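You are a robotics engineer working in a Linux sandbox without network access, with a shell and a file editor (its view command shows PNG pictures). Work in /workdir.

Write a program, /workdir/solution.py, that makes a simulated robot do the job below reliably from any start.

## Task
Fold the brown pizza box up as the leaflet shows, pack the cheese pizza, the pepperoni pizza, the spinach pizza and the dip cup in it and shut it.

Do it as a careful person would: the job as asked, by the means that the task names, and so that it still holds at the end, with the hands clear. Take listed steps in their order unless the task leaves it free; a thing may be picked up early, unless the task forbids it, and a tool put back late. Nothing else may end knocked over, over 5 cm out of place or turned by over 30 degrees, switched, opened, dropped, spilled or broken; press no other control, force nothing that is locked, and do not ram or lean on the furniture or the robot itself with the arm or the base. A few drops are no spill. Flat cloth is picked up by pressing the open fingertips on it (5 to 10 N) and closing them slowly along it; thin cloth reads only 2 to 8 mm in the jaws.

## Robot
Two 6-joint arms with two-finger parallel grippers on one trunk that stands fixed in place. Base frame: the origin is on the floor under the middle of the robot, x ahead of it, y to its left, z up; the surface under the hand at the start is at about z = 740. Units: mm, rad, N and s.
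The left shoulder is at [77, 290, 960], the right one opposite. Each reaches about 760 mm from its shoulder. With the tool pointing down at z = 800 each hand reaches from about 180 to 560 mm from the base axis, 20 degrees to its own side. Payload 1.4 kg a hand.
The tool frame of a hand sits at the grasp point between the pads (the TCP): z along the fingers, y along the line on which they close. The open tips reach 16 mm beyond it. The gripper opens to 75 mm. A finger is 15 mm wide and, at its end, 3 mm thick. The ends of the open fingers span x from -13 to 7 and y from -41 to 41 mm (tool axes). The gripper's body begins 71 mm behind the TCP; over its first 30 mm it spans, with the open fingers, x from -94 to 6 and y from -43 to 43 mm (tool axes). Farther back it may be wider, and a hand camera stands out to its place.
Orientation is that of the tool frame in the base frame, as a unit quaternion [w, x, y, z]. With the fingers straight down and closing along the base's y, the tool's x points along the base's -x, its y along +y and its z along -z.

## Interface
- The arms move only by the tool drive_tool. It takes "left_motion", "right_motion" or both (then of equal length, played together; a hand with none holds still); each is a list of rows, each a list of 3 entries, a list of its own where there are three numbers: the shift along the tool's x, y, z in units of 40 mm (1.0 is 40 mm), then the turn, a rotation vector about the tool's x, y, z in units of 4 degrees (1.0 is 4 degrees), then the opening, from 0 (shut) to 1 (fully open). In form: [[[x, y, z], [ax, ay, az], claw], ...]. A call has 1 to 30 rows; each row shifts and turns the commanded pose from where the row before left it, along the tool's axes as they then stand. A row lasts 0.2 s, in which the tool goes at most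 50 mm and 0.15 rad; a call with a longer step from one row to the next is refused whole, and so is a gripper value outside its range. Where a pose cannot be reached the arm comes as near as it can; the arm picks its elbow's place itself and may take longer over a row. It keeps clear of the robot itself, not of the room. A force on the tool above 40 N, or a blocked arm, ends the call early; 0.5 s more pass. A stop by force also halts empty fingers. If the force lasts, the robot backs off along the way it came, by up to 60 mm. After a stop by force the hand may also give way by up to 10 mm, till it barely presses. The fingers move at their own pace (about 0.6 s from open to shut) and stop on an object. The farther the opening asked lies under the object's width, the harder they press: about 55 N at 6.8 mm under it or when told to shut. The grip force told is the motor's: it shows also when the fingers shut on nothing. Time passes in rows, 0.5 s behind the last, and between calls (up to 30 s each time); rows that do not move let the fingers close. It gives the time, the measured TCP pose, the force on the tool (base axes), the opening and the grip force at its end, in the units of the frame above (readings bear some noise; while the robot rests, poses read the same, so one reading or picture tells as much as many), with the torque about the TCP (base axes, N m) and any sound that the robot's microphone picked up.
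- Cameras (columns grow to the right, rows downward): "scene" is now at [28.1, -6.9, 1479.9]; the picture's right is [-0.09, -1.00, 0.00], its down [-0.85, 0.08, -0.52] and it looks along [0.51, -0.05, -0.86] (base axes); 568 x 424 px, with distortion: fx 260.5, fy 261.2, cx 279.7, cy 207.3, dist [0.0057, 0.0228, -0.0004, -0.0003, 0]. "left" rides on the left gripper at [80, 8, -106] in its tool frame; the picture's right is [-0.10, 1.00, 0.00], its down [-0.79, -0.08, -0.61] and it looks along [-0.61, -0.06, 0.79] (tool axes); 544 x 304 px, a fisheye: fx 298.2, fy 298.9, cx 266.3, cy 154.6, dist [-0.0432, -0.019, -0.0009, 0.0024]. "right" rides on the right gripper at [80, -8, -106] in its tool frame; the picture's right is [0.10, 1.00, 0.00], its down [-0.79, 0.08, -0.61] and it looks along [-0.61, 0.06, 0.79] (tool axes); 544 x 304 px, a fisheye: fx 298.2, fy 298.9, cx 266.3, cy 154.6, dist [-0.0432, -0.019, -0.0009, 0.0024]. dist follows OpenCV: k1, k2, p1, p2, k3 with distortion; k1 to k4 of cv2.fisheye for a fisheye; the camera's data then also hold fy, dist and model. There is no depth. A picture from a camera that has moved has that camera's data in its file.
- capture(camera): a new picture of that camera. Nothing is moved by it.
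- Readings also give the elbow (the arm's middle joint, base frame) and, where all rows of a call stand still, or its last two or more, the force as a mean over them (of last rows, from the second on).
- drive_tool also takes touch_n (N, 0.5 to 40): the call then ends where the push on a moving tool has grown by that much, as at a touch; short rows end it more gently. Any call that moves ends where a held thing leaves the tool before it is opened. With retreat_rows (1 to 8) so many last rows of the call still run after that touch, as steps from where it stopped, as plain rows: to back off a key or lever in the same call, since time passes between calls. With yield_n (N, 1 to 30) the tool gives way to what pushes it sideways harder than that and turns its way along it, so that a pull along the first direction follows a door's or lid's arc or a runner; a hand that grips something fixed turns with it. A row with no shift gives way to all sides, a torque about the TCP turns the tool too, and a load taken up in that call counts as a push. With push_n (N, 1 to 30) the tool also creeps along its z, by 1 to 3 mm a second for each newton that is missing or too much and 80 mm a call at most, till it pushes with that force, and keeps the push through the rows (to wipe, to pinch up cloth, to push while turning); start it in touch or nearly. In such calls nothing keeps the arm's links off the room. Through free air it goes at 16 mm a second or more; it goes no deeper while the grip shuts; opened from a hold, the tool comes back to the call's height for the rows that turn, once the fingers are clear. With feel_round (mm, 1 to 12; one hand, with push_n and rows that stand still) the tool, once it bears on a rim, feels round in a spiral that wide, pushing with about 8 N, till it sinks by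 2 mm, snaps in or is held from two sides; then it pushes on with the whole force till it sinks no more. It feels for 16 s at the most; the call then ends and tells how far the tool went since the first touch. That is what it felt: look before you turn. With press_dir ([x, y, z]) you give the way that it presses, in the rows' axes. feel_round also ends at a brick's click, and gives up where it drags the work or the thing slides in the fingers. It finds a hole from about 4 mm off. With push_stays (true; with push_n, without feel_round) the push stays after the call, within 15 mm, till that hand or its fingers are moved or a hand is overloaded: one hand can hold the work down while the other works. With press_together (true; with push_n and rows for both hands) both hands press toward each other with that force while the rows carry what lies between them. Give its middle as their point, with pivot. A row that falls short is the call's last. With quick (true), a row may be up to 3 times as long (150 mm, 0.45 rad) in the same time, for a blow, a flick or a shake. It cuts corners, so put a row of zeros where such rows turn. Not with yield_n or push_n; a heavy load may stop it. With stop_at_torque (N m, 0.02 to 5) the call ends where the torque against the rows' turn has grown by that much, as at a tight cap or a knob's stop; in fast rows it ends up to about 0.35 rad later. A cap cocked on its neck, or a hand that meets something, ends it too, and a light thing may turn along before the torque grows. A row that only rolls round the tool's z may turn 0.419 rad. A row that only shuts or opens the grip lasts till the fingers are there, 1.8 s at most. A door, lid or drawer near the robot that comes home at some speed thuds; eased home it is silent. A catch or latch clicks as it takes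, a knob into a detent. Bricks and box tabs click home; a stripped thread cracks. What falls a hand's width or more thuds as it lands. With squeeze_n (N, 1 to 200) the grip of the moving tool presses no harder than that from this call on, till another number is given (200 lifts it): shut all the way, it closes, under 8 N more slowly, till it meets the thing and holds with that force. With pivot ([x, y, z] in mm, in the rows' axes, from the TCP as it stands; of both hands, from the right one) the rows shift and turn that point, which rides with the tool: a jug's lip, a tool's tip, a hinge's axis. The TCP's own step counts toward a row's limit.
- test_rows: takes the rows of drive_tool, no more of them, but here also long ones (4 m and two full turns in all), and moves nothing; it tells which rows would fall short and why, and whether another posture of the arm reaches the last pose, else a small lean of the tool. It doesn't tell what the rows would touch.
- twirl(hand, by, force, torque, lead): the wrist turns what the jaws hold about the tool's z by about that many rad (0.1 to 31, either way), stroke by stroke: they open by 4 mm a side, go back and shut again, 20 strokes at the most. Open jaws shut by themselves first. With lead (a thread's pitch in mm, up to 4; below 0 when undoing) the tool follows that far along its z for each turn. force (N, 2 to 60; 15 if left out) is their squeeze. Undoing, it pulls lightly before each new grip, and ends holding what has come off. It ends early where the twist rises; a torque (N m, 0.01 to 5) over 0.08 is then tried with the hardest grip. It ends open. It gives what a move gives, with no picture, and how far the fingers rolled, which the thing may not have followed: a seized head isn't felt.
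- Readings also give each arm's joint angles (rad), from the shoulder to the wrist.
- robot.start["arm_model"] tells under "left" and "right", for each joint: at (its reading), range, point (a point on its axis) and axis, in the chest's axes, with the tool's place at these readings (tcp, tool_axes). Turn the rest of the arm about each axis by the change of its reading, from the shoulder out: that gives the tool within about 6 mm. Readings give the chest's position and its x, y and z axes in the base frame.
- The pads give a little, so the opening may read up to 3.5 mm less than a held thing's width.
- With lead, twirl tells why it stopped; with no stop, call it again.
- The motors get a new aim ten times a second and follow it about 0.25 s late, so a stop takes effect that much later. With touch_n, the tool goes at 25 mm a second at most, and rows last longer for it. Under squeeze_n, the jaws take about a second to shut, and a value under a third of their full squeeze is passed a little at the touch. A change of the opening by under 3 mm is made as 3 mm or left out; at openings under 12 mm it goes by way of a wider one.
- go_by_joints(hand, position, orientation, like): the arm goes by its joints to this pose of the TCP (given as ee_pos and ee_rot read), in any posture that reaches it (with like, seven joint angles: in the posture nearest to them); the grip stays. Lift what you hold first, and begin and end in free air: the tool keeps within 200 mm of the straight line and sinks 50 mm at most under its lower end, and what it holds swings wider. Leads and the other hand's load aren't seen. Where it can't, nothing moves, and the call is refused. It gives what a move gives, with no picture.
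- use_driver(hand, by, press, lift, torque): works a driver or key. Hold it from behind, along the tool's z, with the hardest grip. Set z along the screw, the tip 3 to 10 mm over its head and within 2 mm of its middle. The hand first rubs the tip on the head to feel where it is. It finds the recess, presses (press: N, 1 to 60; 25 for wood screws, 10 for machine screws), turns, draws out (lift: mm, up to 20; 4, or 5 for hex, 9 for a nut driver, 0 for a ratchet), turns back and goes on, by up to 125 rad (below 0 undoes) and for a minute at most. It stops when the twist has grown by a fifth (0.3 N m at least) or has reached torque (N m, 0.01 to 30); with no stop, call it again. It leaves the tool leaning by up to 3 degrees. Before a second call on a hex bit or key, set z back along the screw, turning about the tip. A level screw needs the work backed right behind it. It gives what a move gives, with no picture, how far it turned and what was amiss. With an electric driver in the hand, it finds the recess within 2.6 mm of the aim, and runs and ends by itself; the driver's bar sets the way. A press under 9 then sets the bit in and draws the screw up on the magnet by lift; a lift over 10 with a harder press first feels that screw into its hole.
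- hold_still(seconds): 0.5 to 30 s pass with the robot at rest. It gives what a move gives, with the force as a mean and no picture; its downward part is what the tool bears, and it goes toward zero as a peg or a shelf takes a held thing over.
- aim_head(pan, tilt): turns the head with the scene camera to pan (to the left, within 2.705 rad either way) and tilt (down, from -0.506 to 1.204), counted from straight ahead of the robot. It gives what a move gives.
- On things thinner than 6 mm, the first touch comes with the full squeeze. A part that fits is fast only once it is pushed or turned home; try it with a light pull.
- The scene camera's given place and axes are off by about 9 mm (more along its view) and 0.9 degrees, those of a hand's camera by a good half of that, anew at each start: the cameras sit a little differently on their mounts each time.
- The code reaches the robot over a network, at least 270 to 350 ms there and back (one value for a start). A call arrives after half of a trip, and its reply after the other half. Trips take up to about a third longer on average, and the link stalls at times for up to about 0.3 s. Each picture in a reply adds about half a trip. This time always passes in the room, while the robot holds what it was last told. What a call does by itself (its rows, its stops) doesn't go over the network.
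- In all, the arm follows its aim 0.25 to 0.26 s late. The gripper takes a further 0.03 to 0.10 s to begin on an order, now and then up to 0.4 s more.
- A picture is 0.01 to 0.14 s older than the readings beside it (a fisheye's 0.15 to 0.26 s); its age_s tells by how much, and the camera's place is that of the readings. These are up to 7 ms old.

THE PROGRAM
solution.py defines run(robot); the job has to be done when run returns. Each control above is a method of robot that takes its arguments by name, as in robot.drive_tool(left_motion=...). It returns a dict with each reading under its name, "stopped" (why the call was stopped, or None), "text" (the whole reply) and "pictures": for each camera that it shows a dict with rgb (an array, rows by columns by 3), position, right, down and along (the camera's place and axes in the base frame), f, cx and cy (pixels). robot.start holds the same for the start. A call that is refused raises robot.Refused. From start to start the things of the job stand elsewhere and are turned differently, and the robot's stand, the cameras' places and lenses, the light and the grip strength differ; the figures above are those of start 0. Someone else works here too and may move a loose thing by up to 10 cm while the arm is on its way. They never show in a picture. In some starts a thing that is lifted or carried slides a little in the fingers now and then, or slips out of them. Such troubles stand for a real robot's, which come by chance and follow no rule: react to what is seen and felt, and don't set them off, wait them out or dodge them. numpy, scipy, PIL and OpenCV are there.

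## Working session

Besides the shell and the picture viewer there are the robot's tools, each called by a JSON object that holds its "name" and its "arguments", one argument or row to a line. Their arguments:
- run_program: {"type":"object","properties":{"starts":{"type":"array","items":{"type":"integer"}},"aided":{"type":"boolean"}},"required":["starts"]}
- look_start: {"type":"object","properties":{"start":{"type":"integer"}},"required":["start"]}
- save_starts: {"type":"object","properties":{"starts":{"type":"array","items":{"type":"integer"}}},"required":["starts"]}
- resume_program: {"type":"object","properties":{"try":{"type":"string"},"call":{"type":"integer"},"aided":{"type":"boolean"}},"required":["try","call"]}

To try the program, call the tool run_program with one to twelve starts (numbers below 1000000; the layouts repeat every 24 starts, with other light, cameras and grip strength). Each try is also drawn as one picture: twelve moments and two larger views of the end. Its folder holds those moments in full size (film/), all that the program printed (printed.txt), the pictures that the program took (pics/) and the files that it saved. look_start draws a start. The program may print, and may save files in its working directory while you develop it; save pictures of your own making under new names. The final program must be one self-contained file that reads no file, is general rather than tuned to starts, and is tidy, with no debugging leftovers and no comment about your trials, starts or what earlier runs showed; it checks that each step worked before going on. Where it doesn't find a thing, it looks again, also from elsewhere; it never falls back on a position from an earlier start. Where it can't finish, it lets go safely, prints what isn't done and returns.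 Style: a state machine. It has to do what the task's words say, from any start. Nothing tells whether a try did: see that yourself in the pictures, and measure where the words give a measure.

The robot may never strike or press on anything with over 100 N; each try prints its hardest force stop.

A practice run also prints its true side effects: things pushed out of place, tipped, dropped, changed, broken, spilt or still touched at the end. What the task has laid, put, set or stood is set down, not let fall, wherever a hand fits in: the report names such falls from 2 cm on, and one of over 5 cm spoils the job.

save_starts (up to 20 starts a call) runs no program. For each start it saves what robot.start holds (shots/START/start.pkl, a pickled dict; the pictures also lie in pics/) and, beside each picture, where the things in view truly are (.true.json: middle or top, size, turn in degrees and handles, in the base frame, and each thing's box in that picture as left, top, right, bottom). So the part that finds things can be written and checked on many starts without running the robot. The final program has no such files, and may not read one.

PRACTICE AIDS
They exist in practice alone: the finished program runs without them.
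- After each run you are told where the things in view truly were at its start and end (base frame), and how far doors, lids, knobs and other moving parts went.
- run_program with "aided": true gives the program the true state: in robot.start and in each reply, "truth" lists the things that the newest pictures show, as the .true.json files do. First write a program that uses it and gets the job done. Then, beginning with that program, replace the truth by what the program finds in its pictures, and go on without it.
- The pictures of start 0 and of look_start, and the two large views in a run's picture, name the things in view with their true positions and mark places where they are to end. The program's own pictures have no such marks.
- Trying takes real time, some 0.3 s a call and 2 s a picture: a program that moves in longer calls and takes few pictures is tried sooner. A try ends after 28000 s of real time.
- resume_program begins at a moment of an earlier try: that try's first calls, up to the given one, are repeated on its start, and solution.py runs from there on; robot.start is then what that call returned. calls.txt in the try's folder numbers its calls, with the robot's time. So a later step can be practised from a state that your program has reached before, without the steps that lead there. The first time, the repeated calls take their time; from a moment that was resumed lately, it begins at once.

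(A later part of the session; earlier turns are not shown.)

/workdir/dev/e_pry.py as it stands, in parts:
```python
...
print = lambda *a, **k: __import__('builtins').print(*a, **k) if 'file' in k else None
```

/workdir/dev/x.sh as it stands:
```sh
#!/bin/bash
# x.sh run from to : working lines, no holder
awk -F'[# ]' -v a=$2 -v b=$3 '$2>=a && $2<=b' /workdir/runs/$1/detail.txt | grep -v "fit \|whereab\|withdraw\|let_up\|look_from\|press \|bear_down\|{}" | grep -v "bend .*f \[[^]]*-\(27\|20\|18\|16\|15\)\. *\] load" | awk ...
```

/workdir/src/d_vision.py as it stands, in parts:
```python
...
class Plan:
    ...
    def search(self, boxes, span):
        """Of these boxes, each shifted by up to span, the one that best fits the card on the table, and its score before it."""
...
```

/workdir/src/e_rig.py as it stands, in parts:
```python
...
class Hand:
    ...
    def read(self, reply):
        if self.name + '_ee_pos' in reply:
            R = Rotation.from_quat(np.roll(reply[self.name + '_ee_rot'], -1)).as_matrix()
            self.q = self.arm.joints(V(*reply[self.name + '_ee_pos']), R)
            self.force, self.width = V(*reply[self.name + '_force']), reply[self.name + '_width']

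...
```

{"name": "run_program", "arguments": {
  "starts": [6,7,10,13,22],
  "aided": true
}}

```text
start 6: the program ran to its end; ended at 1164 s after 538 calls; force stops 1, the hardest at 44 N; side effects: none; picture: runs/087_start6/film.png
truly, at the start (base frame, mm): brown pizza box middle [503.0, -32.0, 741.0], turned -16.0 degrees; cheese pizza middle [511.0, 449.0, 760.0], turned 54.0 degrees; brown pizza box inside top [503.0, -30.0, 743.0], turned -16.0 degrees; pepperoni pizza middle [588.0, -313.0, 760.0], turned 142.0 degrees; spinach pizza middle [430.0, 508.0, 760.0], turned 134.0 degrees; dip cup middle [490.0, -334.0, 762.0], turned 102.0 degrees; brown pizza box left front ear middle [358.0, -118.0, 741.0], turned to -0.0 degrees (shut 90.0, open 0.0); brown pizza box left side middle [392.0, 0.0, 741.0], turned to 0.0 degrees (shut 90.0, open 0.0); brown pizza box wall top middle [462.0, -174.0, 741.0], turned to -0.0 degrees (shut 90.0, open 0.0); brown pizza box front wall middle [470.0, -148.0, 741.0], turned to -0.0 degrees (shut 90.0, open 0.0); brown pizza box inner wall middle [455.0, -200.0, 741.0], turned to 0.0 degrees (shut 90.0, open 0.0); serving board middle [471.0, 478.0, 746.0], turned 54.0 degrees; brown pizza box left back ear middle [425.0, 115.0, 741.0], turned to 0.0 degrees (shut 90.0, open 0.0); brown pizza box right front ear middle [580.0, -181.0, 741.0], turned to -0.0 degrees (shut 90.0, open 0.0); serving board middle [539.0, -324.0, 746.0], turned 102.0 degrees; brown pizza box back wall middle [536.0, 84.0, 741.0], turned to -0.0 degrees (shut 90.0, open 0.0)
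truly, at the end (base frame, mm): brown pizza box middle [400.0, -34.0, 741.0], turned -2.0 degrees; cheese pizza middle [511.0, 449.0, 760.0], turned 54.0 degrees; brown pizza box inside top [400.0, -32.0, 743.0], turned -2.0 degrees; pepperoni pizza middle [588.0, -313.0, 760.0], turned 142.0 degrees; spinach pizza middle [430.0, 508.0, 760.0], turned 134.0 degrees; dip cup middle [490.0, -334.0, 762.0], turned 102.0 degrees; serving board middle [471.0, 478.0, 746.0], turned 54.0 degrees; brown pizza box lid flap middle [409.0, 314.0, 742.0], turned to 0.1 degrees (shut 90.0, open 0.0); serving board middle [539.0, -324.0, 746.0], turned 102.0 degrees; brown pizza box left lid wing middle [301.0, 209.0, 742.0], turned to 0.1 degrees (shut 90.0, open 0.0); brown pizza box inner wall middle [395.0, -209.0, 742.0], turned to -0.0 degrees (shut 90.0, open 0.0); brown pizza box lid middle [407.0, 203.0, 741.0], turned to -0.0 degrees (shut 90.0, open 0.0); brown pizza box wall top middle [396.0, -182.0, 742.0], turned to -0.0 degrees (shut 90.0, open 0.0)
truly, parts that move: brown pizza box left front ear turns from 90 (shut) to 0 (open) degrees: -0 at the start, -3.9 to -0 on the way, -1.6 at the end; brown pizza box left side turns from 90 (shut) to 0 (open) degrees: 0 at the start, -1.5 to 0 on the way, -1.4 at the end; brown pizza box wall top turns from 90 (shut) to 0 (open) degrees: -0 at the start, -0 to -0 on the way, -0 at the end; brown pizza box front wall turns from 90 (shut) to 0 (open) degrees: -0 at the start, -0 to -0 on the way, 0 at the end; brown pizza box inner wall turns from 90 (shut) to 0 (open) degrees: 0 at the start, 0 to 0 on the way, -0 at the end; brown pizza box left back ear turns from 90 (shut) to 0 (open) degrees: 0 at the start, 0 to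 0 on the way, -0 at the end; brown pizza box right front ear turns from 90 (shut) to 0 (open) degrees: -0 at the start, -0 to -0 on the way, 0 at the end; brown pizza box back wall turns from 90 (shut) to 0 (open) degrees: -0 at the start, -0.3 to -0 on the way, 0 at the end

start 7: the program ran to its end; ended at 1156 s after 530 calls; force stops 0; side effects: none; picture: runs/087_start7/film.png
truly, at the start (base frame, mm): brown pizza box middle [450.0, 131.0, 741.0], turned 35.0 degrees; cheese pizza middle [500.0, 495.0, 760.0], turned 63.0 degrees; brown pizza box inside top [449.0, 132.0, 743.0], turned 35.0 degrees; pepperoni pizza middle [542.0, -323.0, 760.0], turned -34.0 degrees; spinach pizza middle [411.0, 540.0, 760.0], turned 143.0 degrees; dip cup middle [638.0, -296.0, 762.0], turned -74.0 degrees; brown pizza box back wall middle [381.0, 230.0, 741.0], turned to -0.0 degrees (shut 90.0, open 0.0); brown pizza box lid middle [315.0, 325.0, 741.0], turned to -0.0 degrees (shut 90.0, open 0.0); brown pizza box left back ear middle [287.0, 164.0, 741.0], turned to 0.0 degrees (shut 90.0, open 0.0); brown pizza box left lid wing middle [227.0, 268.0, 741.0], turned to 0.0 degrees (shut 90.0, open 0.0); brown pizza box left side middle [355.0, 65.0, 741.0], turned to 0.0 degrees (shut 90.0, open 0.0); brown pizza box right back ear middle [476.0, 295.0, 741.0], turned to 0.0 degrees (shut 90.0, open 0.0); brown pizza box right lid wing middle [401.0, 388.0, 741.0], turned to 0.0 degrees (shut 90.0, open 0.0); brown pizza box left front ear middle [425.0, -36.0, 741.0], turned to -0.0 degrees (shut 90.0, open 0.0); brown pizza box lid flap middle [252.0, 416.0, 741.0], turned to 0.0 degrees (shut 90.0, open 0.0); brown pizza box right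 side middle [545.0, 197.0, 741.0], turned to 0.0 degrees (shut 90.0, open 0.0)
truly, at the end (base frame, mm): brown pizza box middle [389.0, -54.0, 742.0], turned 0.0 degrees; cheese pizza middle [500.0, 495.0, 760.0], turned 63.0 degrees; brown pizza box inside top [389.0, -52.0, 743.0], turned 0.0 degrees; pepperoni pizza middle [542.0, -323.0, 760.0], turned -34.0 degrees; spinach pizza middle [411.0, 540.0, 760.0], turned 143.0 degrees; dip cup middle [638.0, -296.0, 762.0], turned -74.0 degrees; serving board middle [456.0, 517.0, 746.0], turned 63.0 degrees; brown pizza box lid flap middle [387.0, 293.0, 742.0], turned to 0.1 degrees (shut 90.0, open 0.0); brown pizza box inner wall middle [391.0, -229.0, 742.0], turned to -0.0 degrees (shut 90.0, open 0.0); brown pizza box wall top middle [391.0, -202.0, 742.0], turned to -0.0 degrees (shut 90.0, open 0.0); serving board middle [590.0, -310.0, 746.0], turned -74.0 degrees; brown pizza box left front ear middle [275.0, -177.0, 742.0], turned to 0.0 degrees (shut 90.0, open 0.0); brown pizza box left lid wing middle [282.0, 185.0, 742.0], turned to 0.1 degrees (shut 90.0, open 0.0); brown pizza box front wall middle [390.0, -175.0, 742.0], turned to 0.0 degrees (shut 90.0, open 0.0); brown pizza box lid middle [387.0, 182.0, 741.0], turned to 0.0 degrees (shut 90.0, open 0.0)
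truly, parts that move: brown pizza box back wall turns from 90 (shut) to 0 (open) degrees: -0 at the start, -0 to -0 on the way, -0 at the end; brown pizza box lid turns from 90 (shut) to 0 (open) degrees: -0 at the start, -0 to -0 on the way, 0 at the end; brown pizza box left back ear turns from 90 (shut) to 0 (open) degrees: 0 at the start, 0 to 0 on the way, 0 at the end; brown pizza box left lid wing turns from 90 (shut) to 0 (open) degrees: 0 at the start, 0 to 0.1 on the way, 0.1 at the end; brown pizza box left side turns from 90 (shut) to 0 (open) degrees: 0 at the start, 0 to 0 on the way, 0 at the end; brown pizza box right back ear turns from 90 (shut) to 0 (open) degrees: 0 at the start, 0 to 0 on the way, 0 at the end; brown pizza box right lid wing turns from 90 (shut) to 0 (open) degrees: 0 at the start, 0 to 4.9 on the way, 0.9 at the end; brown pizza box left front ear turns from 90 (shut) to 0 (open) degrees: -0 at the start, -0 to -0 on the way, 0 at the end

start 10: the program ran to its end; ended at 1171 s after 537 calls; force stops 0; side effects: none; picture: runs/087_start10/film.png
truly, at the start (base frame, mm): brown pizza box middle [379.0, -66.0, 741.0], turned 11.0 degrees; cheese pizza middle [440.0, 418.0, 760.0], turned 7.0 degrees; brown pizza box inside top [379.0, -64.0, 743.0], turned 11.0 degrees; pepperoni pizza middle [405.0, -429.0, 760.0], turned -26.0 degrees; spinach pizza middle [429.0, 517.0, 760.0], turned 87.0 degrees; dip cup middle [496.0, -388.0, 762.0], turned -66.0 degrees; brown pizza box front wall middle [402.0, -184.0, 741.0], turned to -0.0 degrees (shut 90.0, open 0.0); brown pizza box left front ear middle [289.0, -208.0, 741.0], turned to -0.0 degrees (shut 90.0, open 0.0); brown pizza box wall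 top middle [408.0, -211.0, 741.0], turned to -0.0 degrees (shut 90.0, open 0.0); brown pizza box inner wall middle [413.0, -237.0, 741.0], turned to 0.0 degrees (shut 90.0, open 0.0); serving board middle [435.0, 467.0, 746.0], turned 7.0 degrees; brown pizza box left side middle [265.0, -88.0, 741.0], turned to 0.0 degrees (shut 90.0, open 0.0); brown pizza box right front ear middle [516.0, -163.0, 741.0], turned to -0.0 degrees (shut 90.0, open 0.0); brown pizza box right side middle [492.0, -43.0, 741.0], turned to 0.0 degrees (shut 90.0, open 0.0); brown pizza box lid flap middle [312.0, 275.0, 741.0], turned to 0.0 degrees (shut 90.0, open 0.0); serving board middle [450.0, -408.0, 746.0], turned -66.0 degrees
truly, at the end (base frame, mm): brown pizza box middle [387.0, -85.0, 742.0], turned -1.0 degrees; cheese pizza middle [440.0, 418.0, 760.0], turned 7.0 degrees; brown pizza box inside top [387.0, -83.0, 743.0], turned -1.0 degrees; pepperoni pizza middle [405.0, -429.0, 760.0], turned -26.0 degrees; spinach pizza middle [429.0, 517.0, 760.0], turned 87.0 degrees; dip cup middle [496.0, -388.0, 762.0], turned -66.0 degrees; serving board middle [435.0, 467.0, 746.0], turned 7.0 degrees; serving board middle [450.0, -408.0, 746.0], turned -66.0 degrees; brown pizza box lid flap middle [390.0, 262.0, 742.0], turned to 0.4 degrees (shut 90.0, open 0.0); brown pizza box inner wall middle [385.0, -260.0, 742.0], turned to 0.2 degrees (shut 90.0, open 0.0); brown pizza box wall top middle [385.0, -233.0, 742.0], turned to 0.3 degrees (shut 90.0, open 0.0); brown pizza box left front ear middle [270.0, -206.0, 742.0], turned to 0.6 degrees (shut 90.0, open 0.0); brown pizza box front wall middle [385.0, -206.0, 742.0], turned to 0.5 degrees (shut 90.0, open 0.0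); brown pizza box left lid wing middle [283.0, 155.0, 742.0], turned to 0.0 degrees (shut 90.0, open 0.0); brown pizza box right front ear middle [501.0, -209.0, 742.0], turned to 1.1 degrees (shut 90.0, open 0.0)
truly, parts that move: brown pizza box front wall turns from 90 (shut) to 0 (open) degrees: -0 at the start, -0 to 0.9 on the way, 0.5 at the end; brown pizza box left front ear turns from 90 (shut) to 0 (open) degrees: -0 at the start, -0 to 1.3 on the way, 0.6 at the end; brown pizza box wall top turns from 90 (shut) to 0 (open) degrees: -0 at the start, -0 to 0.4 on the way, 0.3 at the end; brown pizza box inner wall turns from 90 (shut) to 0 (open) degrees: 0 at the start, 0 to 0.3 on the way, 0.2 at the end; brown pizza box left side turns from 90 (shut) to 0 (open) degrees: 0 at the start, 0 to 8.1 on the way, 1.1 at the end; brown pizza box right front ear turns from 90 (shut) to 0 (open) degrees: -0 at the start, -0 to 1.3 on the way, 1.1 at the end; brown pizza box right side turns from 90 (shut) to 0 (open) degrees: 0 at the start, 0 to 5.1 on the way, 0.4 at the end; brown pizza box lid flap turns from 90 (shut) to 0 (open) degrees: 0 at the start, 0 to 0.6 on the way, 0.4 at the end

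start 13: the program ran to its end; ended at 1191 s after 555 calls; force stops 0; side effects: none; picture: runs/087_start13/film.png
truly, at the start (base frame, mm): brown pizza box middle [415.0, -120.0, 741.0], turned 16.0 degrees; cheese pizza middle [473.0, 366.0, 760.0], turned 41.0 degrees; brown pizza box inside top [414.0, -118.0, 743.0], turned 16.0 degrees; pepperoni pizza middle [462.0, -565.0, 760.0], turned 25.0 degrees; spinach pizza middle [407.0, 441.0, 760.0], turned 121.0 degrees; dip cup middle [488.0, -468.0, 762.0], turned -15.0 degrees; brown pizza box left front ear middle [337.0, -270.0, 741.0], turned to -0.0 degrees (shut 90.0, open 0.0); brown pizza box left side middle [304.0, -152.0, 741.0], turned to 0.0 degrees (shut 90.0, open 0.0); brown pizza box front wall middle [448.0, -236.0, 741.0], turned to -0.0 degrees (shut 90.0, open 0.0); brown pizza box wall top middle [455.0, -263.0, 741.0], turned to -0.0 degrees (shut 90.0, open 0.0); serving board middle [440.0, 404.0, 746.0], turned 41.0 degrees; brown pizza box inner wall middle [463.0, -288.0, 741.0], turned to 0.0 degrees (shut 90.0, open 0.0); brown pizza box left back ear middle [271.0, -36.0, 741.0], turned to 0.0 degrees (shut 90.0, open 0.0); brown pizza box lid flap middle [319.0, 214.0, 741.0], turned to 0.0 degrees (shut 90.0, open 0.0); brown pizza box back wall middle [381.0, -4.0, 741.0], turned to -0.0 degrees (shut 90.0, open 0.0); brown pizza box right front ear middle [559.0, -206.0, 741.0], turned to -0.0 degrees (shut 90.0, open 0.0)
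truly, at the end (base frame, mm): brown pizza box middle [393.0, -99.0, 742.0], turned 0.0 degrees; cheese pizza middle [473.0, 366.0, 760.0], turned 41.0 degrees; brown pizza box inside top [393.0, -97.0, 743.0], turned 0.0 degrees; pepperoni pizza middle [462.0, -565.0, 760.0], turned 25.0 degrees; spinach pizza middle [407.0, 441.0, 760.0], turned 121.0 degrees; dip cup middle [488.0, -468.0, 762.0], turned -15.0 degrees; serving board middle [475.0, -517.0, 746.0], turned -15.0 degrees; serving board middle [440.0, 404.0, 746.0], turned 41.0 degrees; brown pizza box inner wall middle [392.0, -274.0, 742.0], turned to 0.1 degrees (shut 90.0, open 0.0); brown pizza box lid flap middle [393.0, 249.0, 742.0], turned to 0.2 degrees (shut 90.0, open 0.0); brown pizza box wall top middle [392.0, -247.0, 742.0], turned to 0.2 degrees (shut 90.0, open 0.0); brown pizza box left front ear middle [277.0, -221.0, 742.0], turned to 0.5 degrees (shut 90.0, open 0.0); brown pizza box front wall middle [392.0, -219.0, 742.0], turned to -0.1 degrees (shut 90.0, open 0.0); brown pizza box right front ear middle [508.0, -221.0, 742.0], turned to 0.8 degrees (shut 90.0, open 0.0)
truly, parts that move: brown pizza box left front ear turns from 90 (shut) to 0 (open) degrees: -0 at the start, -0 to 1.3 on the way, 0.5 at the end; brown pizza box left side turns from 90 (shut) to 0 (open) degrees: 0 at the start, 0 to 6.7 on the way, 0.1 at the end; brown pizza box front wall turns from 90 (shut) to 0 (open) degrees: -0 at the start, -0.1 to 0.9 on the way, -0.1 at the end; brown pizza box wall top turns from 90 (shut) to 0 (open) degrees: -0 at the start, -0 to 0.3 on the way, 0.2 at the end; brown pizza box inner wall turns from 90 (shut) to 0 (open) degrees: 0 at the start, 0 to 0.1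 on the way, 0.1 at the end; brown pizza box left back ear turns from 90 (shut) to 0 (open) degrees: 0 at the start, 0 to 0.2 on the way, 0.1 at the end; brown pizza box lid flap turns from 90 (shut) to 0 (open) degrees: 0 at the start, 0 to 0.3 on the way, 0.2 at the end; brown pizza box back wall turns from 90 (shut) to 0 (open) degrees: -0 at the start, -0.7 to 1.9 on the way, 0 at the end

start 22: the program ran to its end; ended at 1152 s after 531 calls; force stops 1, the hardest at 40 N; side effects: none; picture: runs/087_start22/film.png
truly, at the start (base frame, mm): brown pizza box middle [389.0, -41.0, 741.0], turned -6.0 degrees; cheese pizza middle [390.0, 484.0, 760.0], turned -13.0 degrees; brown pizza box inside top [390.0, -39.0, 743.0], turned -6.0 degrees; pepperoni pizza middle [436.0, -376.0, 760.0], turned -164.0 degrees; spinach pizza middle [413.0, 581.0, 760.0], turned 67.0 degrees; dip cup middle [396.0, -468.0, 762.0], turned 156.0 degrees; brown pizza box left front ear middle [262.0, -152.0, 741.0], turned to -0.0 degrees (shut 90.0, open 0.0); serving board middle [402.0, 532.0, 746.0], turned -13.0 degrees; brown pizza box front wall middle [377.0, -161.0, 741.0], turned to -0.0 degrees (shut 90.0, open 0.0); brown pizza box wall top middle [375.0, -189.0, 741.0], turned to -0.0 degrees (shut 90.0, open 0.0); brown pizza box left side middle [274.0, -30.0, 741.0], turned to 0.0 degrees (shut 90.0, open 0.0); brown pizza box inner wall middle [372.0, -215.0, 741.0], turned to 0.0 degrees (shut 90.0, open 0.0); brown pizza box right front ear middle [492.0, -174.0, 741.0], turned to -0.0 degrees (shut 90.0, open 0.0); brown pizza box right side middle [505.0, -53.0, 741.0], turned to 0.0 degrees (shut 90.0, open 0.0); brown pizza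 box left back ear middle [286.0, 90.0, 741.0], turned to 0.0 degrees (shut 90.0, open 0.0); brown pizza box back wall middle [401.0, 79.0, 741.0], turned to -0.0 degrees (shut 90.0, open 0.0)
truly, at the end (base frame, mm): brown pizza box middle [411.0, -105.0, 742.0], turned -3.0 degrees; cheese pizza middle [390.0, 484.0, 760.0], turned -13.0 degrees; brown pizza box inside top [411.0, -103.0, 743.0], turned -3.0 degrees; pepperoni pizza middle [436.0, -376.0, 760.0], turned -164.0 degrees; spinach pizza middle [413.0, 581.0, 760.0], turned 67.0 degrees; dip cup middle [396.0, -468.0, 762.0], turned 156.0 degrees; serving board middle [402.0, 532.0, 746.0], turned -13.0 degrees; serving board middle [416.0, -422.0, 746.0], turned 156.0 degrees; brown pizza box inner wall middle [403.0, -280.0, 743.0], turned to 0.4 degrees (shut 90.0, open 0.0); brown pizza box wall top middle [405.0, -253.0, 742.0], turned to 0.5 degrees (shut 90.0, open 0.0); brown pizza box left front ear middle [290.0, -222.0, 742.0], turned to 1.2 degrees (shut 90.0, open 0.0); brown pizza box front wall middle [406.0, -226.0, 742.0], turned to 0.6 degrees (shut 90.0, open 0.0); brown pizza box lid flap middle [427.0, 242.0, 742.0], turned to 0.9 degrees (shut 90.0, open 0.0); brown pizza box right front ear middle [521.0, -233.0, 742.0], turned to 1.1 degrees (shut 90.0, open 0.0)
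truly, parts that move: brown pizza box left front ear turns from 90 (shut) to 0 (open) degrees: -0 at the start, -0 to 1.2 on the way, 1.2 at the end; brown pizza box front wall turns from 90 (shut) to 0 (open) degrees: -0 at the start, -0 to 1 on the way, 0.6 at the end; brown pizza box wall top turns from 90 (shut) to 0 (open) degrees: -0 at the start, -0 to 0.5 on the way, 0.5 at the end; brown pizza box left side turns from 90 (shut) to 0 (open) degrees: 0 at the start, 0 to 0.2 on the way, 0.1 at the end; brown pizza box inner wall turns from 90 (shut) to 0 (open) degrees: 0 at the start, 0 to 0.4 on the way, 0.4 at the end; brown pizza box right front ear turns from 90 (shut) to 0 (open) degrees: -0 at the start, -0 to 1.3 on the way, 1.1 at the end; brown pizza box right side turns from 90 (shut) to 0 (open) degrees: 0 at the start, 0 to 5.7 on the way, 0.3 at the end; brown pizza box left back ear turns from 90 (shut) to 0 (open) degrees: 0 at the start, 0 to 0.1 on the way, -0 at the end
```

```bash
cd /workdir; grep -h TRIAL runs/087_start*/detail.txt | wc -l; python3 - <<'E'
import glob,numpy as np,collections
R=[]
for f in sorted(glob.glob('/workdir/runs/087_start*/detail.txt')):
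    for l in open(f):
        if 'TRIAL' in l:
            w=l.split(); v=np.array(w[4:],float); R.append((f.split('start')[1].split('/')[0],w[0],w[2],w[3],v))
t=collections.defaultdict(list)
for s,n,name,h,v in R:
    t[v[0],v[2]].append(f'{v[3]:.0f}/{v[6]:.0f}'+('!' if v[4]>22 else ''))
for k in sorted(t): print(k,' '.join(t[k]))
E
```

```text
160
(np.float64(8.0), np.float64(-10.0)) 4/6 1/16 0/1 -0/3 -0/2 0/1! 1/10 3/7 -0/3! -0/2 -0/4
(np.float64(8.0), np.float64(0.0)) 3/2 5/6 2/2 6/7 4/7 4/4 1/13! 1/14! 3/3 6/8 0/15! 3/2 5/4 3/2 -0/8! 6/5 3/3 1/6! 3/3 4/3 1/6 1/7! 4/4 5/4 1/1 5/3 6/3
(np.float64(8.0), np.float64(10.0)) 1/14
(np.float64(12.0), np.float64(-10.0)) 6/10 2/0 4/9 6/6 -0/5! 5/4 2/2 -0/1! 0/2!
(np.float64(12.0), np.float64(0.0)) 2/1 5/3 7/8 5/4 4/2 4/2 4/5 2/1 3/3 5/4 3/2 2/1 3/2 5/6 4/4 2/2 5/3 6/4 3/3 3/2 8/4 2/2 5/3
(np.float64(12.0), np.float64(10.0)) 8/11 0/31!
(np.float64(16.0), np.float64(-10.0)) 5/6 3/1 6/4 0/2! 5/10 6/8 -0/2! 0/17! 0/4! 0/3! 2/3
(np.float64(16.0), np.float64(0.0)) 6/9 4/7 5/4 6/8 4/1 2/1 1/0 5/3 2/1 4/3 5/6 4/3 2/1 4/2 3/2 5/2 2/2 2/0
(np.float64(21.0), np.float64(-10.0)) 7/12 0/2! 7/12 9/8 9/11 0/23! 5/8 3/1 4/1
(np.float64(21.0), np.float64(0.0)) 7/9 3/1 5/7 7/8 5/7 4/1 3/0 0/9! 5/3 5/3 1/0 6/6 2/1 3/2 4/3 1/0 3/1 2/1 2/-1 2/1 4/1 2/-0
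(np.float64(21.0), np.float64(10.0)) 7/10
(np.float64(26.0), np.float64(-10.0)) 8/9 9/8 9/11 6/8 2/-1 4/2
(np.float64(26.0), np.float64(0.0)) 8/10 6/8 2/-1 11/12 4/-0 2/-1 1/-1 5/3 1/-2 3/2 1/0 2/0 1/1 3/0 2/-0 3/0 2/-1 3/-0 1/-1 1/-2
```

```bash
cd /workdir; python3 - <<'E'
import glob,numpy as np,re
np.set_printoptions(precision=2,suppress=True,linewidth=200)
for f in sorted(glob.glob('/workdir/runs/087_start*/detail.txt')):
    L=open(f).read().split('\n'); prev=None
    for i,l in enumerate(L):
        if 'TRIAL' in l:
            w=l.split(); v=np.array(w[4:],float); Rw=v[7:16].reshape(3,3); Rh=v[16:25].reshape(3,3)
            ws=[x for x in L[i-8:i] if f' trial {w[3][0]} ' in x][-3:]
            offs=[np.array(re.search(r'off \[(.*?)\]',x)[1].split(),float) for x in ws]
            key=(w[2],w[3],v[2],tuple(Rw[:,2]),tuple(Rh[:,2]))
            if key!=prev: print(f"\n{f.split('start')[1].split('/')[0]} {w[2][0]}{w[2].split('_')[1][0]} {w[3][0]} p{v[2]:.0f} z{Rw[:,2]} h{Rh[:,2]} yz{Rh[2,1]:.1f}".replace('0.','.').replace('  ',' '),end=' ')
            prev=key
            print(f"|{v[0]:.0f}{'s' if v[1]<2 else ''}:{v[3]:.0f}/{v[6]:.0f}"+('' if v[5]<2 else f' mv{v[5]:.0f}')+(f' SLIP({abs(offs[1][0]):.0f})' if v[4]>22 else ''),end='')
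E
```

```text
10 ns l p0 z[ .19 -.25 -.95] h[-.33 .57 -.75] yz.3 |16s:6/9|21s:7/9|26:8/10
10 fw l p0 z[-.19 .01 -.98] h[ .63 .29 -.72] yz.7 |8s:3/2|12s:2/1|21:3/1
10 nw l p0 z[ .19 -.25 -.95] h[ .25 .78 -.57] yz.8 |8:5/6|21:5/7|26s:6/8 mv4
10 fs r p0 z[-.19 .48 -.86] h[ .33 -.17 -.93] yz.3 |8:2/2|12:5/3|26:2/-1
10 ns r p0 z[ .19 .26 -.95] h[-.38 -.73 -.57] yz-.8 |8:6/7|12s:7/8|21:7/8
10 ns l p0 z[ .2 -.47 -.86] h[-.17 .52 -.84] yz.5 |8:4/7|16s:4/7|21s:5/7
10 fs r p0 z[-.2  .47 -.86] h[ .52 -.17 -.84] yz.5 |8:4/4|12s:5/4|16:5/4
10 nw l p0 z[ .19 -.25 -.95] h[ .25 .78 -.57] yz.8 |8:1/13 SLIP(6)
10 ns r p10 z[ .36 .02 -.93] h[-.19 -.19 -.96] yz.0 |8s:1/14|12s:8/11|21:7/10
10 ns l p-10 z[ .02 -.25 -.97] h[-.17 .52 -.84] yz.5 |8s:4/6|16:5/6|26s:8/9
10 ns r p0 z[ .19 .26 -.95] h[-.33 -.57 -.75] yz-.3 |8:1/14 SLIP(7)
10 nw r p-10 z[ .02 .26 -.97] h[-.33 -.33 -.88] yz.0 |8s:1/16|12s:6/10|21s:7/12
13 fw l p-10 z[-.02 .02 -1. ] h[ .38 .73 -.57] yz-.8 |8:0/1|12s:2/0|16:3/1
13 fs r p-10 z[-.02 .26 -.97] h[ .52 -.17 -.84] yz.5 |8:-0/3|16s:6/4|21:0/2 SLIP(7)
13 fw l p0 z[-.19 -.25 -.95] h[ .52 .17 -.84] yz-.5 |8:3/3|12:4/2|21:4/1
13 fs r p-10 z[-.02 .26 -.97] h[ .52 -.17 -.84] yz.5 |8s:-0/2|16s:0/2 SLIP(9)
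13 nw r p0 z[ .19 .25 -.95] h[ .25 -.65 -.72] yz-.7 |8:6/8|16:6/8|26s:11/12
13 ns l p-10 z[ .04 -.48 -.88] h[-.25 .49 -.84] yz.5 |12:4/9|16:5/10|21:7/12
13 ns r p10 z[ .34 .48 -.81] h[-.17 -.52 -.84] yz-.5 |12:0/31 SLIP(5)
13 fw l p-10 z[-.02 .02 -1. ] h[ .17 .52 -.84] yz-.5 |8:0/1 SLIP(0)
13 nw l p-10 z[ .04 -.48 -.88] h[ .25 .78 -.57] yz.8 |8s:1/10|21:9/8|26:9/8
13 nw r p-10 z[ .04 .48 -.88] h[-.17 -.52 -.84] yz-.5 |16:6/8|21s:9/11|26s:9/11
13 fw l p0 z[-.19 -.26 -.95] h[ .65 .25 -.72] yz-.7 |12s:4/2|21:3/0|26:4/-0
13 ns r p-10 z[ .02 .25 -.97] h[-.29 -.63 -.72] yz-.7 |12:6/6|21:0/23 mv6 SLIP(80)
13 ns l p-10 z[ .04 -.48 -.88] h[-.38 .73 -.57] yz.8 |8s:3/7|21:5/8|26s:6/8
13 nw l p0 z[ .19 -.25 -.95] h[ .25 .65 -.72] yz.7 |8:0/15 SLIP(3)
13 fw l p0 z[-.19 -.26 -.95] h[ .52 .17 -.84] yz-.5 |8s:3/2|16s:4/1|26s:2/-1
22 fs r p-10 z[-.01 .02 -1. ] h[ .65 -.25 -.72] yz.7 |12s:-0/5 SLIP(5)
22 fs r p0 z[-.14 .49 -.86] h[ .63 .17 -.75] yz-.3 |12:4/5|21:0/9 SLIP(28)
22 fw l p0 z[-.19 -.25 -.95] h[ .52 .17 -.84] yz-.5 |8:5/4|16:2/1|26s:1/-1
22 fw l p0 z[-.19 -.25 -.95] h[ .65 .25 -.72] yz-.7 |8:3/2|12s:2/1|16s:1/0
22 fs r p0 z[-.18 .48 -.86] h[ .52 -.17 -.84] yz.5 |8s:-0/8 SLIP(2)
22 fs r p0 z[-.19 .48 -.86] h[ .52 -.17 -.84] yz-.5 |12:3/3|16:5/3|21s:5/3
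22 fs r p-10 z[-.02 .02 -1. ] h[ .65 -.25 -.72] yz.7 |8:-0/3 SLIP(1)
22 fs r p0 z[-.19 .48 -.86] h[ .17 -.52 -.84] yz.5 |12s:5/4|21s:5/3|26s:5/3
22 fs r p-10 z[-.02 .26 -.97] h[ .29 -.63 -.72] yz.7 |8:-0/2|12:5/4|16s:-0/2 SLIP(9)
22 fw l p0 z[-.19 -.25 -.95] h[ .52 .17 -.84] yz-.5 |12s:3/2|16s:2/1|26:1/-2
22 fs r p0 z[-.19 .48 -.86] h[ .52 -.17 -.84] yz.5 |8:6/5|16s:4/3|26:3/2
22 nw l p-10 z[ .02 -.25 -.97] h[ .25 .78 -.57] yz.8 |16:0/17 SLIP(7)
6 fw l p0 z[-.19 .01 -.98] h[ .29 .63 -.72] yz-.7 |8:3/3|12s:2/1|21s:1/0
6 fs r p0 z[-.19 -.02 -.98] h[ .  -.35 -.94] yz.3 |8s:1/6 SLIP(2)
6 fs r p-10 z[-.04 .48 -.88] h[ .17 -.52 -.84] yz.5 |8:-0/4|16:0/4 mv3 SLIP(7)
6 fw l p0 z[-.18 -.48 -.86] h[ .52 .17 -.84] yz-.5 |8s:3/3|12:3/2|26:1/0
6 fs r p0 z[-.19 .48 -.86] h[ .52 -.17 -.84] yz.5 |12:5/6|16:5/6|21s:6/6
6 fw l p0 z[-.19 -.26 -.95] h[ .48 .25 -.84] yz-.5 |8:4/3|21:2/1|26:2/0
6 fw l p0 z[-.19 -.48 -.86] h[ .33 .17 -.93] yz-.3 |12:4/4|16s:4/3|21:3/2
6 fs r p0 z[-.19 .48 -.86] h[ .52 -.17 -.84] yz-.5 |8:1/6|21:4/3|26s:1/1
6 fw l p-10 z[-.02 .02 -1. ] h[ .52 .17 -.84] yz-.5 |16s:0/3 SLIP(11)
6 fw l p-10 z[-.02 -.25 -.97] h[ .63 .17 -.75] yz-.3 |12:2/2|21s:3/1|26s:2/-1
6 fw l p0 z[-.19 -.26 -.95] h[ .52 .17 -.84] yz-.5 |12s:2/2|16:2/1|26s:3/0
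6 fw l p0 z[-.2 -.25 -.95] h[ .52 .17 -.84] yz-.5 |12:5/3|21s:1/0|26s:2/-0
6 fw l p0 z[-.19 .02 -.98] h[ .17 .52 -.84] yz-.5 |8:1/7 SLIP(4)
6 fs r p0 z[-.18 .26 -.95] h[ .68 -.17 -.71] yz.6 |8s:4/4|12s:6/4|16:4/2
7 fw l p-10 z[-.02 .25 -.97] h[ .29 .63 -.72] yz-.7 |16s:2/3|21:4/1|26:4/2
7 fw l p0 z[-.19 -.25 -.95] h[ .52 .17 -.84] yz-.5 |12:3/3|16s:3/2|21:3/1
7 fw l p0 z[-.19 -.26 -.95] h[ .52 .17 -.84] yz-.5 |8s:5/4|21:2/1|26:3/0
7 fs r p0 z[-.19 .26 -.95] h[ .52 -.17 -.84] yz.5 |8:1/1|16:5/2|26:2/-1
7 fs r p-10 z[-.02 .26 -.97] h[ .65 -.25 -.72] yz.7 |12:-0/1 SLIP(7)
7 fw l p0 z[-.19 -.26 -.95] h[ .63 .17 -.75] yz-.3 |12:3/2|21s:2/-1|26:3/-0
7 fw l p-10 z[-.02 -.25 -.97] h[ .65 .25 -.72] yz-.7 |12:0/2 SLIP(6)
7 fw l p0 z[-.19 -.48 -.86] h[ .65 .25 -.72] yz-.7 |16s:2/2|21s:2/1|26:1/-1
7 fs r p0 z[-.19 .26 -.95] h[ .52 -.17 -.84] yz.5 |12s:8/4|21:4/1|26s:1/-2
7 fw l p0 z[-.19 .02 -.98] h[ .29 .63 -.72] yz-.7 |8s:5/3|12:2/2|21s:2/-0
7 fs r p0 z[-.19 .25 -.95] h[ .52 -.17 -.84] yz.5 |8s:6/3|12s:5/3|16s:2/0
```

```bash
cd /workdir; for a in "085_start22 536 546" "085_start10 372 382" "085_start10 404 412" "085_start10 432 440" "085_start6 574 584" "085_start13 449 462" "085_start1 385 398"; do echo $a; W=105 dev/x.sh $a; done
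```

```text
085_start22 536 546
#537 land r [-135.7 265 -1] off [-1.8 -1 4.1] f [0 0 0] load [1.3 3.4 -8.4] F [0.2 1.3 6.4]
#538 r [-135.7 265 2.9] off [-2.3 -1.4 -0.8] f [0 0 -7] load [0.5 0 -7] F [-1.9 -5.8 7]
#539 r [-127.7 265 2.9] off [10.7 -2.7 1] f [22 6.1 -7] load [19.2 7.4 -9.9] F [-19 -10.7 5.7]
#540 r [-134.8 265 18.1] off [2.7 2.3 3.1] f [0 0 0] load [-0.6 0.1 -2.7] F [-0.5 0.5 2.7]
#541 r [-136.1 265 2.9] off [-1.9 -9.2 -1.1] f [0 0 -7] load [0.7 3.9 -12.3] F [-2.4 -9 11.5]
#542 r [-127.2 265 2.9] off [-2.5 -10.2 -0.5] f [12 3.3 -7] load [13 8.2 -14.9] F [-13.5 -11.7 11.8]
#543 r [-118.2 265 22.3] off [22.6 10.5 7.1] f [9.5 2.8 7.1] load [1.8 -2.1 9.7] F [-3.1 1.1 -6.9]
#544 r [-118.2 265 22.3] off [0.7 2 0.2] f [0 0 0] load [-0.4 -1.4 1] F [0.4 3.9 -0.3]
085_start10 372 382
#373 land r [-135.8 265 -1] off [-2.7 -3.9 6.5] f [0 0 0] load [1.4 6.2 -12.7] F [-4.1 -9.9 15.6]
#374 r [-135.8 265 5.5] off [-2.3 -4.7 0.2] f [0 0 -7] load [0.5 2 -10.5] F [-2.8 -6.7 13]
#375 r [-127.8 265 5.5] off [11.9 -4.8 2.1] f [22 6.7 -7] load [19.4 11.5 -17.1] F [-16.7 -5.5 8.1]
#376 r [-134.8 265 20.8] off [3.4 0.2 1.1] f [0 0 0] load [-1.4 -0.5 -0.3] F [1.5 1.7 2.1]
#377 r [-136.2 265 5.5] off [0.2 -6.3 2] f [0 0 -7] load [0 4 -13.9] F [-1.7 -6.6 16.3]
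#378 r [-127.3 265 5.5] off [18.9 -0.2 4.4] f [12 3.7 -7] load [7.1 5.4 -11.4] F [-3.2 -1.4 3.7]
#379 r [-118.3 265 24.9] off [35.4 22.7 18.9] f [9.5 3.1 7.1] load [-2.2 -5.1 7.9] F [0.4 0.9 -2.8]
#380 r [-118.3 265 24.9] off [4.8 1.4 3.5] f [0 0 0] load [-1.4 0.6 -3.1] F [-0.6 -2 1.4]
085_start10 404 412
#405 land r [-135.7 265 -1] off [-1.8 -2.6 6.7] f [0 0 0] load [1.4 6.3 -12.5] F [-4.3 -8.8 15.1]
#406 r [-135.7 265 5.7] off [-1.4 -3.4 0.4] f [0 0 -7] load [0.6 2.3 -10.3] F [-0.1 0.9 12.4]
#407 r [-127.7 265 5.7] off [9 -4.1 2] f [22 6.7 -7] load [20.2 11.3 -16] F [-19.1 -9.7 5.7]
#408 r [-134.8 265 21] off [8.9 7.7 7.1] f [0 0 0] load [-2 0.5 -4.8] F [-0.3 0 2.7]
#409 r [-136.1 265 5.7] off [3.7 3.5 3.1] f [0 0 -7] load [-1 -0.6 -7.8] F [1.8 0.9 8.6]
#410 r [-127.2 265 5.7] off [33.9 3.6 7] f [12 3.7 -7] load [2.3 2.2 -5.1] F [-3.6 -5.4 1.6]
#411 r [-127.2 265 5.7] off [17.4 7.8 6.6] f [0 0 0] load [-5.2 -2.2 1.4] F [1.9 -3.9 2.5]
085_start10 432 440
#435 r [-135.5 215 2.1] off [-0.2 -1.6 3.4] f [0 0 0] load [0.4 1.7 -6.8] F [0.7 2.9 5.8]
#436 r [-125.7 215 2.1] off [19.7 6.9 11.2] f [12 1.1 7.8] load [7 2.3 -4.7] F [-5.6 -5.3 0.7]
#437 r [-118.2 215 15.7] off [24.3 9.3 5.7] f [9.5 0.9 7.1] load [1.4 -1.1 6.9] F [-3.5 -2 -4.4]
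#438 r [-118.2 215 15.7] off [1.6 2.3 0.6] f [0 0 0] load [-0.6 -0.8 0.6] F [1.3 2.8 0.2]
085_start6 574 584
#574 r [-127.7 265 -6.5] off [13.8 1.5 7.1] f [12 0.4 3] load [10.1 4.6 -4.6] F [-8.2 -1 1.4]
#575 r [-118.2 265 19.3] off [9.4 2.2 3.2] f [9.5 0.3 7.1] load [7.4 1.6 5.3] F [-7.9 -3 -6.5]
#576 r [-96.8 265 30] off [10.6 1.9 8.3] f [7.6 0.3 3.1] load [6.7 4.3 -5.2] F [-10.4 -11.6 2.7]
#577 r [-85.6 265 29.4] off [7.8 2.8 7.8] f [7.5 0.3 0.5] load [7.1 3.5 -6.5] F [-9.7 -9.6 3.4]
#578 r [-78 265 25.4] off [4.5 3.4 5.4] f [7.5 0.3 -3.2] load [7.2 1.7 -7.3] F [-11.1 -9.6 4.9]
#579 r [-71.6 265 20.9] off [-2.6 3.3 2.2] f [5.8 0.3 -7.1] load [6.7 0.2 -8.2] F [-10.6 -6.9 5.6]
#580 r [-64.8 265 12.5] off [-14.9 -2.2 -5.5] f [2.5 0.1 -10.4] load [5.4 -0.6 -6.1] F [-3.1 6.3 5]
#581 r [-64.8 265 12.5] off [-15 -3.4 -7.9] f [5 0.3 -19] load [7.4 -0.9 -12.7] F [-11.2 -5.4 11.7]
#582 over {near wing: 87}
#584 r [-101.6 265 54] off [-0.1 2.2 -1.8] f [0 0 0] load [-0.5 -2 3.4] F [4.1 6.3 -2.3]
085_start13 449 462
#449 land r [-135.6 290 -1] off [0.2 -3.6 4.4] f [0 0 0] load [0.9 4.5 -10.2] F [-1.7 -4.1 7.8]
#450 r [-135.6 289.9 3.2] off [-0.1 -4.1 -0.3] f [0 0 -7] load [0 1.5 -9.2] F [-1.9 -4 8.9]
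#451 r [-127.6 289.9 3.2] off [12.6 -7.1 1.1] f [22 2.7 -7] load [19.1 6 -12] F [-13.9 1.9 4.2]
#452 r [-134.6 289.9 18.4] off [3.9 2 2.6] f [0 0 0] load [-0.8 0.5 -2] F [0.7 0.1 1.1]
#453 r [-136 289.9 3.2] off [-1.4 -9.2 -1.2] f [0 0 -7] load [0.6 3.9 -12] F [-2.8 -7.1 12.6]
#454 r [-127.1 289.9 3.2] off [6 -10.5 -0] f [12 1.5 -7] load [11.2 6.9 -14.3] F [-6.7 0.3 11.3]
#455 r [-118.1 289.9 22.6] off [21.6 4.3 6.2] f [9.5 1.2 7.1] load [3.5 1.4 5.4] F [-4.2 -2.6 -6.9]
#456 r [-96.7 289.9 33.2] off [11.8 8 9.4] f [7.6 1.1 3.1] load [5.5 2 -3.9] F [-9.2 -7.2 -0.9]
#457 r [-85.5 289.9 32.6] off [11.7 7.7 9.6] f [7.1 1.2 0.5] load [5.1 2 -6.1] F [-9.7 -7.6 3.6]
#458 r [-77.9 289.9 28.6] off [9.4 7 7.6] f [6.7 1.2 -3.2] load [4.9 0.9 -8] F [-8.1 -4.8 5.5]
#459 r [-71.5 289.9 24] off [5.1 6.4 3.9] f [5 0.9 -7.1] load [3.8 -0.7 -7.6] F [-7.3 -4.5 5.1]
#460 r [-64.7 289.9 15.6] off [-13.4 -2.6 -6.1] f [1.6 0.3 -10.4] load [4 -2.2 -5] F [-3.7 1.7 2.7]
#461 r [-64.7 289.9 15.6] off [-13.2 -8.6 -12.5] f [5 1 -19] load [6.1 -2.5 -7.9] F [-8.8 -3 6.2]
#462 over {far wing: 103, near wing: 86}
085_start1 385 398
#389 l [-135.7 214.9 -6.5] off [-3.1 3.5 -1.3] f [0 0 0] load [0.7 -1.5 -0.1] F [-1.4 0 2.4]
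#390 l [-127.7 214.9 -6.5] off [8.6 -1.4 3.2] f [12 -3.3 3] load [12.4 -6.7 -7.8] F [-11.2 2.2 1.9]
#391 l [-118.2 214.9 19.3] off [5.3 -1.9 1.5] f [9.5 -2.8 7.1] load [8.9 -2.6 7.1] F [-6.7 3.6 -5.5]
#392 l [-96.9 214.9 30] off [6.7 -5.7 3.2] f [7.6 -2.6 3.1] load [6.2 -0.3 3] F [-8.9 0.7 2]
#393 l [-85.6 214.9 29.4] off [10.5 -6.9 4.1] f [7.6 -2.8 0.5] load [5.3 0.5 3.9] F [-6.1 0.4 3.1]
#394 l [-78 214.9 25.4] off [10.4 -6.9 3.9] f [7.2 -2.9 -3.2] load [5.2 0.2 -0.7] F [-7.7 0 5.9]
#395 l [-71.6 214.9 20.9] off [9.2 -6.2 1.8] f [5.3 -2.2 -7.1] load [2.6 2.5 2.5] F [-5.2 0.3 4.8]
#396 l [-64.9 214.9 12.5] off [-17.5 0.5 -3.1] f [1.7 -0.8 -10.4] load [4.5 2.4 0.6] F [-4.3 -2 3.7]
#397 l [-64.9 214.9 12.5] off [-17.3 2 -5.5] f [5 -2.3 -19] load [7.2 1.4 -3.5] F [-1.9 -0.9 2.2]
#398 over {near wing: 91}
```

```bash
cd /workdir; python3 - <<'E'
import glob,numpy as np,re,collections
np.set_printoptions(precision=2,suppress=True,linewidth=200)
G=collections.defaultdict(list)
for f in sorted(glob.glob('/workdir/runs/087_start*/detail.txt')):
    L=open(f).read().split('\n'); prev=None
    for i,l in enumerate(L):
        if 'TRIAL' in l:
            w=l.split(); v=np.array(w[4:],float); Rw=v[7:16].reshape(3,3); Rh=v[16:25].reshape(3,3)
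            ws=[x for x in L[i-8:i] if f' trial {w[3][0]} ' in x][-3:]
            offs=[np.array(re.search(r'off \[(.*?)\]',x)[1].split(),float) for x in ws]
            if v[4]<22 and v[5]<2: G[w[2],w[3][0],f.split('start')[1].split('/')[0]].append((min(v[0],22),-offs[1][0]*np.sign(v[28])))
for k in sorted(G):
    a=np.array(G[k]); p=np.polyfit(*a.T,1) if np.ptp(a[:,0]) else [0,0]; print(k,len(a),'slope %.2f icpt %.1f at12 %.1f sd %.1f'%(*p,np.polyval(p,12),np.std(a[:,1]-np.polyval(p,a[:,0]))))
E
```

```text
('far_side', 'r', '10') 6 slope 0.72 icpt -9.0 at12 -0.4 sd 0.7
('far_side', 'r', '13') 3 slope 0.63 icpt -4.2 at12 3.4 sd 0.2
('far_side', 'r', '22') 12 slope 0.55 icpt -5.8 at12 0.8 sd 1.0
('far_side', 'r', '6') 10 slope 0.60 icpt -4.1 at12 3.1 sd 1.7
('far_side', 'r', '7') 9 slope 0.74 icpt -6.3 at12 2.5 sd 1.4
('far_wing', 'l', '10') 3 slope 0.53 icpt -6.0 at12 0.4 sd 1.1
('far_wing', 'l', '13') 12 slope 0.89 icpt -8.2 at12 2.4 sd 2.5
('far_wing', 'l', '22') 9 slope 0.95 icpt -11.2 at12 0.2 sd 1.6
('far_wing', 'l', '6') 21 slope 1.05 icpt -10.9 at12 1.7 sd 2.2
('far_wing', 'l', '7') 18 slope 0.77 icpt -9.0 at12 0.2 sd 1.1
('near_side', 'l', '10') 9 slope 0.55 icpt -0.0 at12 6.5 sd 1.2
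('near_side', 'l', '13') 6 slope 0.35 icpt 1.4 at12 5.5 sd 1.6
('near_side', 'r', '10') 6 slope 0.57 icpt -1.8 at12 5.0 sd 3.6
('near_side', 'r', '13') 1 slope 0.00 icpt 0.0 at12 0.0 sd 0.0
('near_wing', 'l', '10') 2 slope 1.28 icpt -15.6 at12 -0.3 sd 0.0
('near_wing', 'l', '13') 3 slope 0.34 icpt 0.1 at12 4.1 sd 0.2
('near_wing', 'r', '10') 3 slope 0.39 icpt 6.8 at12 11.5 sd 0.1
('near_wing', 'r', '13') 6 slope 0.39 icpt 1.7 at12 6.4 sd 0.3
```

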